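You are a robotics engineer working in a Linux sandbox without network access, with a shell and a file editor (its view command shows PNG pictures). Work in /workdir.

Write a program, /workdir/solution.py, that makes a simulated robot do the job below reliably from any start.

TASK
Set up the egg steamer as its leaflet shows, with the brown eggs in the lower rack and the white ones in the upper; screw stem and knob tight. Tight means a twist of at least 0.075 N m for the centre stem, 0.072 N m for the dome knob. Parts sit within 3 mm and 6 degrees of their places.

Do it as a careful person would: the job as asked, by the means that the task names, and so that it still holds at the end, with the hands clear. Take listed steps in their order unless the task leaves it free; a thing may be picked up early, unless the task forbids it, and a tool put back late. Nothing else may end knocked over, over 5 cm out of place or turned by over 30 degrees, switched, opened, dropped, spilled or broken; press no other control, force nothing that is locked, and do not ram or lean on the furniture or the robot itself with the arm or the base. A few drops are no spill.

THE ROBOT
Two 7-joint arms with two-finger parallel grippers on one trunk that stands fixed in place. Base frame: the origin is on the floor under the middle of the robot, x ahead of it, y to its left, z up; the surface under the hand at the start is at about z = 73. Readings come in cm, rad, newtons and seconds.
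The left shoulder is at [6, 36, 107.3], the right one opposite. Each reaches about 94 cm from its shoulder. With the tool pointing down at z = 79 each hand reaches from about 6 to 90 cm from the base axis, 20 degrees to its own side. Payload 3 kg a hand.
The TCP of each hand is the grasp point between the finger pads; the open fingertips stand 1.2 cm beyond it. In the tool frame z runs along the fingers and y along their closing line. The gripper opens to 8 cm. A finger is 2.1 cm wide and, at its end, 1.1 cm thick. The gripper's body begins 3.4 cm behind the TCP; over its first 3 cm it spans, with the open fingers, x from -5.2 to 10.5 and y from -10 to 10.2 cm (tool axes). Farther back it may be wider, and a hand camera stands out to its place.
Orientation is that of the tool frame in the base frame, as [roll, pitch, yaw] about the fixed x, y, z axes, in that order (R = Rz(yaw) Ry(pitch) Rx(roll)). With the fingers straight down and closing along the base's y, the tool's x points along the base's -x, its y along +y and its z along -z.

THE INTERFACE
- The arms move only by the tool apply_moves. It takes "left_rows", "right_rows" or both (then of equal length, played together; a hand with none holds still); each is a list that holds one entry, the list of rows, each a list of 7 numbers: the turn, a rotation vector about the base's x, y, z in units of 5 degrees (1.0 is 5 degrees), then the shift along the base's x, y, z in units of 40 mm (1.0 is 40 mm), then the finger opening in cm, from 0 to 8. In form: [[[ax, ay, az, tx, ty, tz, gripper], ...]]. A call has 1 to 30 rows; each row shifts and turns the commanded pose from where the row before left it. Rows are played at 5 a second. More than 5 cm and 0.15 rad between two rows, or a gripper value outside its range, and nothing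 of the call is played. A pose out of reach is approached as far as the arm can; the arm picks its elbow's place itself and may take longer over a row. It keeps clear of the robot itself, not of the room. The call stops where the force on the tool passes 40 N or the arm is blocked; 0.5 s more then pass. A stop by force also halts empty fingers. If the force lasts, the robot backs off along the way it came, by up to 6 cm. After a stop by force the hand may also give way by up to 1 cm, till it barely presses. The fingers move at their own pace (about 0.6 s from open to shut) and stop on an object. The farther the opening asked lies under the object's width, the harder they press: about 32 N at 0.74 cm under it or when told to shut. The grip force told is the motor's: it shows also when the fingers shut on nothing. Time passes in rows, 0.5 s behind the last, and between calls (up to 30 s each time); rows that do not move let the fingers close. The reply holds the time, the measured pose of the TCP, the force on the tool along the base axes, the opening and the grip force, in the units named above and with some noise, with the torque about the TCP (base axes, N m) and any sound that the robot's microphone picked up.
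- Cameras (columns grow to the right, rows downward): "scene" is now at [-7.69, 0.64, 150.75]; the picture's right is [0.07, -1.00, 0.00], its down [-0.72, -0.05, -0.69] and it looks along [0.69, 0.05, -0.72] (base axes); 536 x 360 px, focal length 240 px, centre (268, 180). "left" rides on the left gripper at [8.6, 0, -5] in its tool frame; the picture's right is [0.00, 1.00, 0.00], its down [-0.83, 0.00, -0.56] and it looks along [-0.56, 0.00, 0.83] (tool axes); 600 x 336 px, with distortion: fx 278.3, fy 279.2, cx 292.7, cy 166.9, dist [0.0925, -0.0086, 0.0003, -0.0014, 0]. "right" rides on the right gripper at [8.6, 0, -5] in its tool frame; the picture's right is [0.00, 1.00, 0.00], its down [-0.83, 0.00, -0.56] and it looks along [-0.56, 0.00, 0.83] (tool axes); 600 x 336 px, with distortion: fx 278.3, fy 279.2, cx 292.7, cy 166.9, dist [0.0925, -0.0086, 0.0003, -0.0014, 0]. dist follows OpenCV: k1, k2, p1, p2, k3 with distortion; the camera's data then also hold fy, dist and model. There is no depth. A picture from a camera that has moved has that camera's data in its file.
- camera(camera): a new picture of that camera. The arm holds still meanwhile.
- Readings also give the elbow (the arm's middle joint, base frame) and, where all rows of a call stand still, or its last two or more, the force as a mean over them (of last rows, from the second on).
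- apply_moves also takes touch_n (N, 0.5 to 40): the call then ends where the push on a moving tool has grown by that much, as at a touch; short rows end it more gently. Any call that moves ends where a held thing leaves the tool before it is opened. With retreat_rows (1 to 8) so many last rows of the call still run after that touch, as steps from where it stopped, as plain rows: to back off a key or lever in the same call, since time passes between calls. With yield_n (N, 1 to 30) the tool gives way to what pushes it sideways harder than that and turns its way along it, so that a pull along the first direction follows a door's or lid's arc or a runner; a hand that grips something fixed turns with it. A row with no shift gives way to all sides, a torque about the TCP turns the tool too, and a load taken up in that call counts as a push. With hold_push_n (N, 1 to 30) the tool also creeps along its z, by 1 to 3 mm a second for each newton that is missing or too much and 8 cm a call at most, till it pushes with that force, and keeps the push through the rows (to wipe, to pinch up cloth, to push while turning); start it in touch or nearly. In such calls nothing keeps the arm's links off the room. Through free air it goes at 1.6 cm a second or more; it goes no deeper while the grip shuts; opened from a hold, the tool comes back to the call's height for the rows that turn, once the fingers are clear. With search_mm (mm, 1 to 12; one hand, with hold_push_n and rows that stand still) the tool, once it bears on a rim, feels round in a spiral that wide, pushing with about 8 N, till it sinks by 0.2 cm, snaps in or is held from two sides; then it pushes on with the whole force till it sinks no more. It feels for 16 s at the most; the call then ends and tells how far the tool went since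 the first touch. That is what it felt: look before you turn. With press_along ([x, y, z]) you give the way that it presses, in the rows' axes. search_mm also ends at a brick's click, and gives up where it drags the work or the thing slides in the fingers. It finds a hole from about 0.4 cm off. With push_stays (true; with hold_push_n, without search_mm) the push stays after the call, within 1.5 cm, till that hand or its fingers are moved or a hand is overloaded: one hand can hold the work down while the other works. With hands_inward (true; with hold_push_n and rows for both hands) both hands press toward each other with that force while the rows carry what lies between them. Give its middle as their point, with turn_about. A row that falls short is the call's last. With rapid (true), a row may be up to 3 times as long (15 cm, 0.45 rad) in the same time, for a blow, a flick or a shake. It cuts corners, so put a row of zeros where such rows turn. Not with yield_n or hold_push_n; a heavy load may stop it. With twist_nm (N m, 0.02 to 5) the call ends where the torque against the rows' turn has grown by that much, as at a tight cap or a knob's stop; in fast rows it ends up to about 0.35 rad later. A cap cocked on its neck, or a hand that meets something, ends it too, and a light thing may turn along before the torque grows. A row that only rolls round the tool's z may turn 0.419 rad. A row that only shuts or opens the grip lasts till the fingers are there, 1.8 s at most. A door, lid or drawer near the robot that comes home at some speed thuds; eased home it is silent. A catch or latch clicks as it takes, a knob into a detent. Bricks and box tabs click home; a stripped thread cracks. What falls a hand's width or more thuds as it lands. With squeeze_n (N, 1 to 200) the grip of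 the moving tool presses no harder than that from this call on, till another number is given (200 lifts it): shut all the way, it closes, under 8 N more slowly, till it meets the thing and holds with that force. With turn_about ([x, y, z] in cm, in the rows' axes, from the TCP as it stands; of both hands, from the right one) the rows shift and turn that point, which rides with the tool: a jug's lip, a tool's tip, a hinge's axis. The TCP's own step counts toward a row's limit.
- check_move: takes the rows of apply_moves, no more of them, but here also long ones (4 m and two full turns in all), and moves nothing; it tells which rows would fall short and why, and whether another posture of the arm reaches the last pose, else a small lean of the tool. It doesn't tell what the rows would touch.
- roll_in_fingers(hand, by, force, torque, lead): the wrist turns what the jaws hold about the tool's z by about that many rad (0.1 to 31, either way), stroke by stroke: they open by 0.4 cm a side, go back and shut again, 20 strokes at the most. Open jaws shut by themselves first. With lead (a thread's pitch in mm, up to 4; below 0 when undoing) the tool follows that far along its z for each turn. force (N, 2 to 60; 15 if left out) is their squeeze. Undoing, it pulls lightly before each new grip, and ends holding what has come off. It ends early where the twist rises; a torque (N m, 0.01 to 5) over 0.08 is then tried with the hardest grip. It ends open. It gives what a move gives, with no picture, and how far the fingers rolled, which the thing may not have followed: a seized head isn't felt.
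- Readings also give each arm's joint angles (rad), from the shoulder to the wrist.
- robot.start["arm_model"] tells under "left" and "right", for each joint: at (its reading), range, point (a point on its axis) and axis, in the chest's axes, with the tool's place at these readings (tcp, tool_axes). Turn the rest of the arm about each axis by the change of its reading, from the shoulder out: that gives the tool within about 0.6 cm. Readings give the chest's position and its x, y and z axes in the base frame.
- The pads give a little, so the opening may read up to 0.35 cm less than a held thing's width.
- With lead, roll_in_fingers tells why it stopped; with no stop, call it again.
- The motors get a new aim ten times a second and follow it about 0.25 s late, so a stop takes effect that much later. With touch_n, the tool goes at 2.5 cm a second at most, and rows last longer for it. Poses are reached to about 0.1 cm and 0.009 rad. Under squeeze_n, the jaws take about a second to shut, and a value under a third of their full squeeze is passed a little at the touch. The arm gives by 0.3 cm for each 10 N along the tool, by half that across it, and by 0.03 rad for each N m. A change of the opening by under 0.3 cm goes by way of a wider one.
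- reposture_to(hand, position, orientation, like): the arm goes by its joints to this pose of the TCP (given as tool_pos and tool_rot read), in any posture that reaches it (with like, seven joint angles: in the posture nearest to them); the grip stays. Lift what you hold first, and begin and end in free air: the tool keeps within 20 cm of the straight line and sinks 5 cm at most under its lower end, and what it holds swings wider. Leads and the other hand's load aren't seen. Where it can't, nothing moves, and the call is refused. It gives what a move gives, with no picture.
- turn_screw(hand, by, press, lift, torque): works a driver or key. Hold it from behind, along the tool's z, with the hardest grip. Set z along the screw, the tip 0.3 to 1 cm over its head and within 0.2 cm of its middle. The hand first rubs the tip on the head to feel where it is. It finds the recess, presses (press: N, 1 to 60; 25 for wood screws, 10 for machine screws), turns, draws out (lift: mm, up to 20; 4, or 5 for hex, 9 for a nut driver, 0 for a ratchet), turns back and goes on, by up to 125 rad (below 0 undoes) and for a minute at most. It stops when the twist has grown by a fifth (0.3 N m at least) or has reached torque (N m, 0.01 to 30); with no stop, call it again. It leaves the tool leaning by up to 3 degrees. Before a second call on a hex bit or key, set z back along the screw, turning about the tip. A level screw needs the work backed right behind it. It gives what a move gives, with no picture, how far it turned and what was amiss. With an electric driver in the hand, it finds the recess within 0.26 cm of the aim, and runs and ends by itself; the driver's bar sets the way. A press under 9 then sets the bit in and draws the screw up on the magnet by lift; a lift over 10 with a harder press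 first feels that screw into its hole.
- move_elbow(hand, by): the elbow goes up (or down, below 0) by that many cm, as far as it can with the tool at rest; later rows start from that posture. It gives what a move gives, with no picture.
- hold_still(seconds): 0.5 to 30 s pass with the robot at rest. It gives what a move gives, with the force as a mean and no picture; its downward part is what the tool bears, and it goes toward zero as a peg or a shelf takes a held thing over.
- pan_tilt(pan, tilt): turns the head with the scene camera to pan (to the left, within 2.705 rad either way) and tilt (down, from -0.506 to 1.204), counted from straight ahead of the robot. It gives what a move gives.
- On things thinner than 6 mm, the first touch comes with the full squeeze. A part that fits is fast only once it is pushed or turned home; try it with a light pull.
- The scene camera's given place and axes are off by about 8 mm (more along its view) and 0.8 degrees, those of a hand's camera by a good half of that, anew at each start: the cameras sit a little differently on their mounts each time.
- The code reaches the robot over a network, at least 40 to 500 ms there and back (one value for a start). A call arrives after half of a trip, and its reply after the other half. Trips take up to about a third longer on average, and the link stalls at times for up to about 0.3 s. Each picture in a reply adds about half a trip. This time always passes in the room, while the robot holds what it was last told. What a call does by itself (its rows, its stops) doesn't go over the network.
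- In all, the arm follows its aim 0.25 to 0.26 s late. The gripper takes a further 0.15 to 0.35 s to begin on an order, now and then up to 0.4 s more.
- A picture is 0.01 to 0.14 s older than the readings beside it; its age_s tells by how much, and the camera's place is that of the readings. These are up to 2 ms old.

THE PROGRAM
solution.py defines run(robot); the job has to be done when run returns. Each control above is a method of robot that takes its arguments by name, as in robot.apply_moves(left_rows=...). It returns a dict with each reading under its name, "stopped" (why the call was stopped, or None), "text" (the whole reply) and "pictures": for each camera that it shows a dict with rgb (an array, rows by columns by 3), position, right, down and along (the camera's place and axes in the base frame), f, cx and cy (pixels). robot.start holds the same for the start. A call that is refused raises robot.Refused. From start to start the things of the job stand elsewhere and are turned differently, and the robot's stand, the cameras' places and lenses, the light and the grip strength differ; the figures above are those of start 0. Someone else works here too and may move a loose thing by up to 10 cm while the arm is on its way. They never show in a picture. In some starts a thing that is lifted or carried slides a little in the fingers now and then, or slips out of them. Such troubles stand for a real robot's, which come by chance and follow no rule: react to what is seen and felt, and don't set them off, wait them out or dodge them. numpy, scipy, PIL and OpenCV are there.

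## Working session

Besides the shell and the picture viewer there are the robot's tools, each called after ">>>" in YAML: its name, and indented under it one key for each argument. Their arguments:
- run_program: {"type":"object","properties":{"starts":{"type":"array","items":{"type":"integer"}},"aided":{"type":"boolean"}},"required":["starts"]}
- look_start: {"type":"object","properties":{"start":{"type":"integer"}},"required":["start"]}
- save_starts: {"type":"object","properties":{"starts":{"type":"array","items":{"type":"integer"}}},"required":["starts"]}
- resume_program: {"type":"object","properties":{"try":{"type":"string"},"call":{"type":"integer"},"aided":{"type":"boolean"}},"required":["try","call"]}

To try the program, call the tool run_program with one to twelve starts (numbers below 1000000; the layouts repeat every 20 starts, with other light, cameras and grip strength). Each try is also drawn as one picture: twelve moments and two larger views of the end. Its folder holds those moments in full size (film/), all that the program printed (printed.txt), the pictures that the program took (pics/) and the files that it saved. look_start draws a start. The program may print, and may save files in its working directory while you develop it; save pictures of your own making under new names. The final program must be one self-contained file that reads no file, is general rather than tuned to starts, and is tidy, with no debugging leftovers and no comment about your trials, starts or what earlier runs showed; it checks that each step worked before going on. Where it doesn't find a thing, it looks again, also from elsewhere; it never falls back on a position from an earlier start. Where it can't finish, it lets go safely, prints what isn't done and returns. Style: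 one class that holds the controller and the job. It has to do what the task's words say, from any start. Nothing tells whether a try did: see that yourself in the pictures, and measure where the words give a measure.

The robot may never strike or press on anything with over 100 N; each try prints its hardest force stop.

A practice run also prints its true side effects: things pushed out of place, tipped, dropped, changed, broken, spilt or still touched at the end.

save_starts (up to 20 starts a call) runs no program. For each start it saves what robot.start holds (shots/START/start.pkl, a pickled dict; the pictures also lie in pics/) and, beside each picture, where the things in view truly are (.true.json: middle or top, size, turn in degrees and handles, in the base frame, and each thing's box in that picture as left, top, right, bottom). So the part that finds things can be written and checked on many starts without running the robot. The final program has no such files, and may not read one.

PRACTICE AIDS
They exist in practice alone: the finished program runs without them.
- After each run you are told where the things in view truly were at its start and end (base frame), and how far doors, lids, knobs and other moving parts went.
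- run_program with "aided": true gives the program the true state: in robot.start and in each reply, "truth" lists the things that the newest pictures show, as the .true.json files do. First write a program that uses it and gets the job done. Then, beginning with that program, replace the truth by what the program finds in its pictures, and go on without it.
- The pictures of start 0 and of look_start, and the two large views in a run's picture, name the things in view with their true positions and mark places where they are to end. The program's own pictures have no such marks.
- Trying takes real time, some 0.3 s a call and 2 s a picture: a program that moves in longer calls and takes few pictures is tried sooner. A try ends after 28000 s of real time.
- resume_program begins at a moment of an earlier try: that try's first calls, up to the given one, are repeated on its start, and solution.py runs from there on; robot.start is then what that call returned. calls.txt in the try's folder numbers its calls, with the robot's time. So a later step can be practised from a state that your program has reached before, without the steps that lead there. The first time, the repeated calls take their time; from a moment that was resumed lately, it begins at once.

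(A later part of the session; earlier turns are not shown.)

View /workdir/dev/v.png

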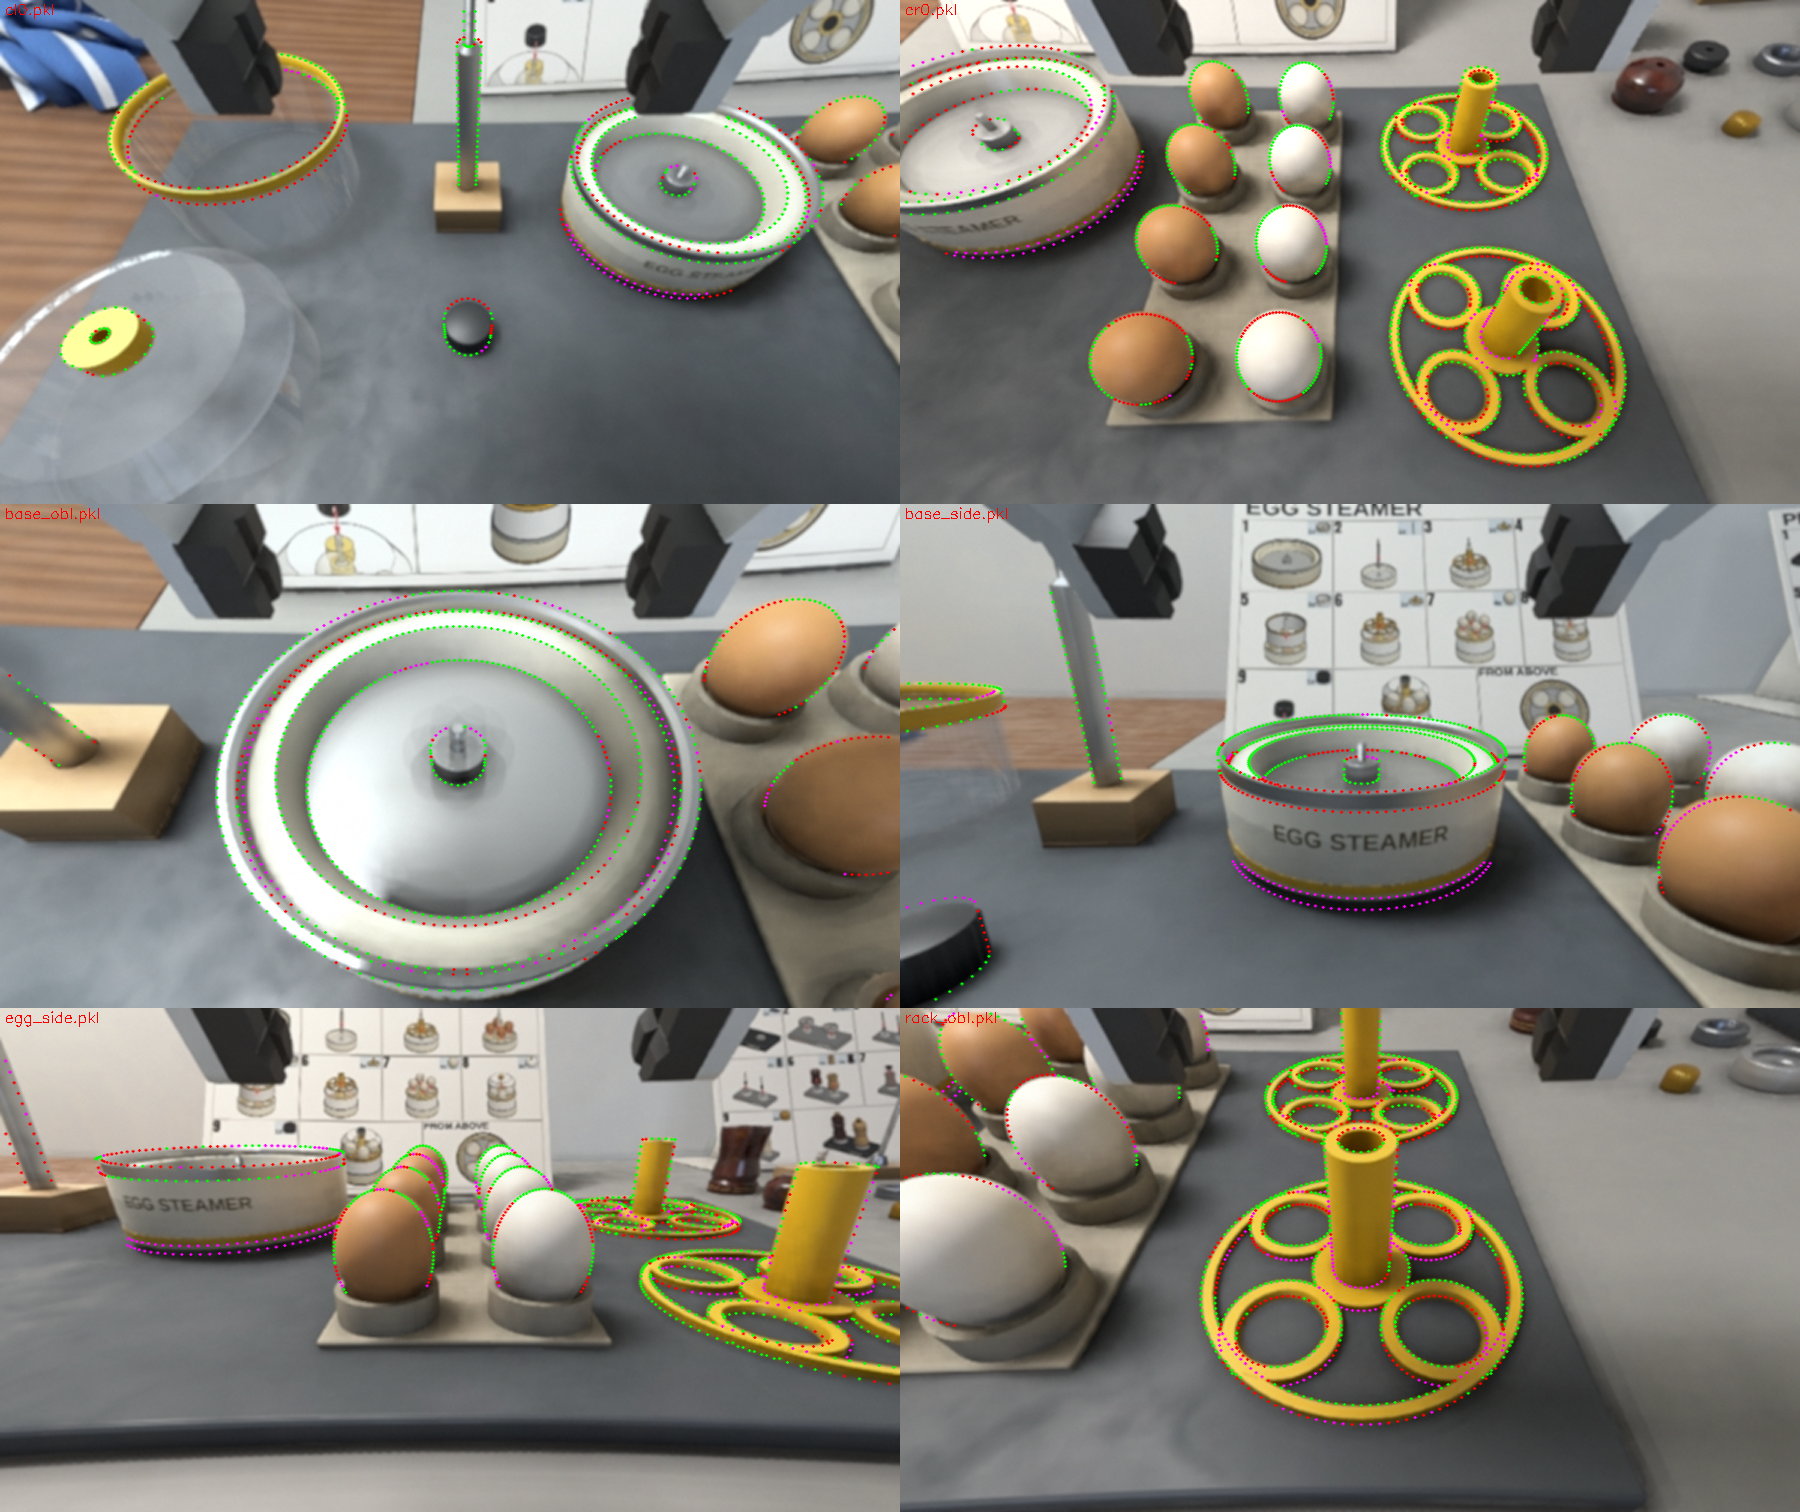

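```bash
cd /workdir && ls -la . src dev && cat src/a_head.py
```

```text
.:
total 48
drwxr-xr-x  8 agent agent 4096 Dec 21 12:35 .
drwxr-xr-x 22 root  root  4096 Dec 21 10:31 ..
drwxr-xr-x  2 agent agent 4096 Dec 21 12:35 dev
drwxr-xr-x  2 agent agent 4096 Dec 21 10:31 pics
drwxr-xr-x 32 agent agent 4096 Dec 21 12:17 runs
drwxr-xr-x 22 agent agent 4096 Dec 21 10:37 shots
-rw-r--r--  1 agent agent 5581 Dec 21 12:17 solution.py
drwxr-xr-x  2 agent agent 4096 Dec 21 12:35 src
drwxr-xr-x  3 agent agent 4096 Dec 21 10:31 start0

dev:
total 17428
drwxr-xr-x 2 agent agent    4096 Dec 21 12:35 .
drwxr-xr-x 8 agent agent    4096 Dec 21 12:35 ..
-rw-r--r-- 1 agent agent     489 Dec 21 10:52 c2.py
-rw-r--r-- 1 agent agent     293 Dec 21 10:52 cal0.pkl
-rw-r--r-- 1 agent agent    2389 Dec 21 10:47 calib_sift.py
-rw-r--r-- 1 agent agent     478 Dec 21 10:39 e1.py
-rw-r--r-- 1 agent agent    1725 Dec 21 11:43 e10.py
-rw-r--r-- 1 agent agent    1167 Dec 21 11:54 e11.py
-rw-r--r-- 1 agent agent    2830 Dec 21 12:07 e12.py
-rw-r--r-- 1 agent agent    1955 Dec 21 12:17 e13.py
-rw-r--r-- 1 agent agent    1714 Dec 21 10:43 e2.py
-rw-r--r-- 1 agent agent    1089 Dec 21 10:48 e3.py
-rw-r--r-- 1 agent agent     628 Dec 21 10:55 e4.py
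-rw-r--r-- 1 agent agent    1052 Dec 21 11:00 e5.py
-rw-r--r-- 1 agent agent     913 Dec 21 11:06 e6.py
-rw-r--r-- 1 agent agent    2606 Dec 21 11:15 e7.py
-rw-r--r-- 1 agent agent    1412 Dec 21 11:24 e8.py
-rw-r--r-- 1 agent agent    1145 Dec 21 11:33 e9.py
-rw-r--r-- 1 agent agent     886 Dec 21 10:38 geo.py
-rw-r--r-- 1 agent agent    1033 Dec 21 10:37 layouts.py
-rw-r--r-- 1 agent agent    3626 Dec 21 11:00 lib.py
-rw-r--r-- 1 agent agent     379 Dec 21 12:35 m0.pkl
-rwxr-xr-x 1 agent agent      62 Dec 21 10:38 mk.sh
-rw-r--r-- 1 agent agent     860 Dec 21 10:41 mont.py
-rw-r--r-- 1 agent agent    2653 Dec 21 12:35 off.py
-rw-r--r-- 1 agent agent    2094 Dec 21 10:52 prof.py
-rw-r--r-- 1 agent agent 3486040 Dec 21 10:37 scenes0.png
-rw-r--r-- 1 agent agent 3361422 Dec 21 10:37 scenes1.png
-rw-r--r-- 1 agent agent     534 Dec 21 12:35 t1.py
-rw-r--r-- 1 agent agent 3240257 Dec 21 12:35 v.png
-rw-r--r-- 1 agent agent 4182750 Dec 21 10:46 v2.png
-rw-r--r-- 1 agent agent 3450147 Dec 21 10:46 v3.png

src:
total 36
drwxr-xr-x 2 agent agent  4096 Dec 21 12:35 .
drwxr-xr-x 8 agent agent  4096 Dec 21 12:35 ..
-rw-r--r-- 1 agent agent  8751 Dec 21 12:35 a_head.py
-rw-r--r-- 1 agent agent 13422 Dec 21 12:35 b_vision.py
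"""Assemble the egg steamer: stem, rack, brown eggs, riser, rack, white eggs, dome, knob.

Every part is described by a few solids of revolution. The same solids serve to find and
measure the parts in pictures (by their outlines) and to keep the hands clear of them.
Lengths are in cm, angles in degrees unless a name or a comment says otherwise.
"""
from types import SimpleNamespace as Record

import cv2
import numpy as np
from scipy.spatial.transform import Rotation

# An outline is an edge in one of these tones; the part is on the stronger side (ANY: on either).
YELLOW, BROWN, LIGHT, DARK, ANY = range(5)

EGG_RADIUS, EGG_HALF = 2.1, 2.8
NEST_RADIUS = 4.28
NESTS = [NEST_RADIUS * np.array([x, y]) / np.sqrt(2) for x, y in ((1, 1), (1, -1), (-1, 1), (-1, -1))]

# Tubes of each part above its foot: inner and outer radius, bottom, top, tone (None: no outline), centre.
TUBES = {
    'base': [(0, 7.5, 0.3, 3.6, None), (6.15, 7.5, 3.6, 4.95, None), (7.35, 7.6, 4.95, 5.7, ANY),
             (0, 1.0, 3.6, 4.55, ANY), (0, 0.3, 4.55, 5.6, None)],
    'stem': [(0, 0.66, 0, 13.4, ANY), (0, 0.29, 13.4, 16.1, ANY)],
    'holder': [(0.8, 3.2, 0, 2.8, None)],
    'rack': [(6.15, 6.6, 0, 0.4, YELLOW), (0.75, 2.06, 0, 0.4, YELLOW), (0.75, 1.2, 0.4, 6.4, YELLOW)]
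            + [(1.74, 2.26, 0, 0.4, YELLOW, nest) for nest in NESTS],
    'cup': [(1.7, 2.35, 0, 1.8, None)],
    'riser': [(7.15, 7.5, 6.0, 7.1, YELLOW)],
    'dome': [(0.35, 1.4, 7.1, 8.3, YELLOW)],
    'knob': [(0, 1.55, 0, 2.0, DARK)],
}
# Clear walls: in the way of the hands, but not of the view.
GLASS = {'riser': [(6.85, 7.15, 0, 6.5)], 'dome': [(0, 7.15, 0, 6.0), (0, 5.8, 6.0, 7.1)]}
# Circles drawn on a face: radius, height, the face's normal and the way to the weaker side (both r, z), tone.
LINES = {
    'base': [(7.5, 0.45, (1, 0), (0, -1), YELLOW), (7.5, 1.0, (1, 0), (0, 1), YELLOW),
             (5.6, 3.6, (0, 1), (1, 0), ANY), (6.15, 5.0, (0, 1), (-1, 0), LIGHT),
             (7.15, 5.0, (0, 1), (1, 0), LIGHT)],
    'rack': [(0.75, 6.4, (0, 1), (-1, 0), YELLOW)],
    'dome': [(0.35, 8.3, (0, 1), (-1, 0), YELLOW)],
}
EGG_TONES = {'brown': BROWN, 'white': LIGHT}

# The hand without its fingers, as boxes in the tool frame: lowest and highest corner.
HAND_BOXES = np.array([
    [[-3.2, -10.3, -10.0], [3.2, 10.3, -3.45]],
    [[-5.2, -2.1, -9.5], [-3.2, 2.1, -4.7]],
    [[-4.8, -4.8, -26.0], [4.8, 4.8, -10.0]],
    [[3.2, -1.2, -10.5], [8.0, 1.2, -6.5]],
    [[7.3, -1.7, -7.5], [10.5, 1.7, -3.9]]])
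# Slices of a finger: from z, to z, thickness.
FINGER = ((0.2, 1.2, 1.6), (-0.8, 0.2, 2.0), (-1.8, -0.8, 2.45), (-3.5, -1.8, 2.9))
FINGER_HALF_WIDTH = 1.05

UP = np.array([0.0, 0.0, 1.0])


def unit(v):
    return v / np.maximum(np.linalg.norm(v, axis=-1, keepdims=True), 1e-9)


def turn(vector):
    """Rotation matrix of a rotation vector (rad)."""
    return Rotation.from_rotvec(vector).as_matrix()


def turn_of(matrix):
    """Rotation vector (rad) of a rotation matrix."""
    return Rotation.from_matrix(matrix).as_rotvec()


def about_z(degrees):
    return turn(np.radians(degrees) * UP)


def heading(degrees):
    return about_z(degrees)[:, 0]


def tool_axes(yaw, lean=0.0):
    """Fingers down, then swung forward by lean toward the heading yaw; the camera trails low."""
    return about_z(yaw) @ turn([0, -np.radians(lean), 0]) @ np.diag([-1.0, 1.0, -1.0])


def new_part(kind, pos, yaw=0.0):
    return Record(kind=kind, pos=np.array(pos, float), rot=about_z(yaw))


def outline(part, eye, focal):
    """Points of a part's outline as seen from eye: places, tangents, outward directions and tones."""
    eye = (eye - part.pos) @ part.rot
    spacing = max(4.0 * np.linalg.norm(eye - 3 * UP) / focal, 0.1)
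    pieces = []

    def add(points, tangents, outward, tone):
        pieces.append((points, np.broadcast_to(tangents, points.shape), np.broadcast_to(outward, points.shape),
                       np.full(len(points), tone)))

    def spokes(radius):
        angles = np.linspace(0, 2 * np.pi, int(np.clip(2 * np.pi * radius / spacing, 14, 140)), endpoint=False)
        return np.stack([np.cos(angles), np.sin(angles), 0 * angles], axis=1)

    if part.kind in EGG_TONES:
        radii = np.array([EGG_RADIUS, EGG_RADIUS, EGG_HALF])
        seen_from = (eye - EGG_HALF * UP) / radii
        far = seen_from @ seen_from
        first = unit(np.cross(seen_from, [0.01, 0.02, 1.0]))
        plane = np.array([first, unit(np.cross(seen_from, first)), unit(seen_from)])
        ring = spokes(1.5 * EGG_HALF) @ plane
        sphere = seen_from / far + np.sqrt(max(1 - 1 / far, 0)) * ring
        add(sphere * radii + EGG_HALF * UP, np.cross(plane[2], ring) * radii, sphere / radii, EGG_TONES[part.kind])
    for inner, outer, bottom, top, tone, *at in TUBES.get(part.kind, []):
        if tone is None:
            continue
        centre = np.append(at[0] if at else (0.0, 0.0), 0.0)
        rel = eye - centre
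        for radius, side in ((outer, 1), (inner, -1))[:2 if inner > 1 else 1]:
            out = spokes(radius)
            wall_seen = side * (out @ rel - radius) > 0
            for z, face in ((top, 1), (bottom, -1)):
                edge = out[wall_seen != (face * (rel[2] - z) > 0)]
                add(centre + radius * edge + z * UP, np.cross(UP, edge), side * edge + face * UP, tone)
        distance = np.hypot(*rel[:2])
        heights = np.arange(bottom + spacing / 2, top - spacing / 4, spacing)
        if distance > outer and len(heights):
            for way in (1, -1):
                out = heading(np.degrees(np.arctan2(rel[1], rel[0]) + way * np.arccos(outer / distance)))
                add(centre + outer * out + heights[:, None] * UP, UP, out, tone)
    for radius, z, normal, weaker, tone in LINES.get(part.kind, []):
        out = spokes(radius)
        points = radius * out + z * UP
        facing = np.sum(unit(eye - points) * (normal[0] * out + normal[1] * UP), axis=1) > 0.15
        out = out[facing]
        add(points[facing], np.cross(UP, out), weaker[0] * out + weaker[1] * UP, tone)
    points, tangents, outward, tones = (np.concatenate(column) for column in zip(*pieces))
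    return points @ part.rot.T + part.pos, unit(tangents) @ part.rot.T, unit(outward) @ part.rot.T, tones


def solids(parts, glass):
    """The parts' tubes (origin, axis, inner, outer, bottom, top) and eggs (centre, axis) as two tables."""
    tubes, eggs = [], []
    for part in parts:
        axis = part.rot[:, 2]
        if part.kind in EGG_TONES:
            eggs.append([*(part.pos + EGG_HALF * axis), *axis])
        for tube in TUBES.get(part.kind, []) + (GLASS.get(part.kind, []) if glass else []):
            origin = part.pos + (part.rot[:, :2] @ tube[5] if len(tube) > 5 else 0)
            tubes.append([*origin, *axis, *tube[:4]])
    return np.reshape(tubes, (-1, 10)), np.reshape(eggs, (-1, 6))


def split(vectors, axes):
    """Components of vectors along and across axes."""
    along = np.sum(vectors * axes, axis=-1)
    return along, vectors - along[..., None] * axes


def hidden_by_parts(points, eye, parts):
    """Which points have one of the parts between them and eye."""
    tubes, eggs = solids(parts, glass=False)
    rays = (eye - points)[:, None]
    z, across = split(points[:, None] - tubes[:, :3], tubes[:, 3:6])
    rise, drift = split(rays, tubes[:, 3:6])
    ends = np.sort([(tubes[:, k] - z) / (rise + 1e-9) for k in (8, 9)], axis=0).clip(0, 1)
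    nearest = np.clip(-np.sum(across * drift, axis=-1) / (np.sum(drift ** 2, axis=-1) + 1e-9), *ends)
    first, last, least = (np.linalg.norm(across + t[..., None] * drift, axis=-1) for t in (*ends, nearest))
    hit = (ends[1] > ends[0]) & (least < tubes[:, 7]) & (np.maximum(first, last) > tubes[:, 6])

    def rounded(vectors):
        along, sideways = split(vectors, eggs[:, 3:])
        return sideways / EGG_RADIUS + along[..., None] * eggs[:, 3:] / EGG_HALF

    start, way = rounded(points[:, None] - eggs[:, :3]), rounded(rays)
    t = np.clip(-np.sum(start * way, axis=-1) / np.sum(way ** 2, axis=-1), 0, 1)
    return hit.any(axis=1) | (np.linalg.norm(start + t[..., None] * way, axis=-1) < 1).any(axis=1)


def hidden_by_boxes(points, eye, boxes):
    """Which points have one of the boxes between them and eye (all in one frame)."""
    t = (boxes[None] - points[:, None, None]) / (eye - points + 1e-9)[:, None, None]
    enter, leave = t.min(axis=2).max(axis=-1).clip(0, 1), t.max(axis=2).min(axis=-1).clip(0, 1)
    return (leave > enter).any(axis=1)


def finger_boxes(opening):
    boxes = [[[-FINGER_HALF_WIDTH, opening / 2, low], [FINGER_HALF_WIDTH, opening / 2 + thick, high]]
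             for low, high, thick in FINGER]
    return np.concatenate([boxes, np.sort(np.multiply(boxes, [1, -1, 1]), axis=1)])
```

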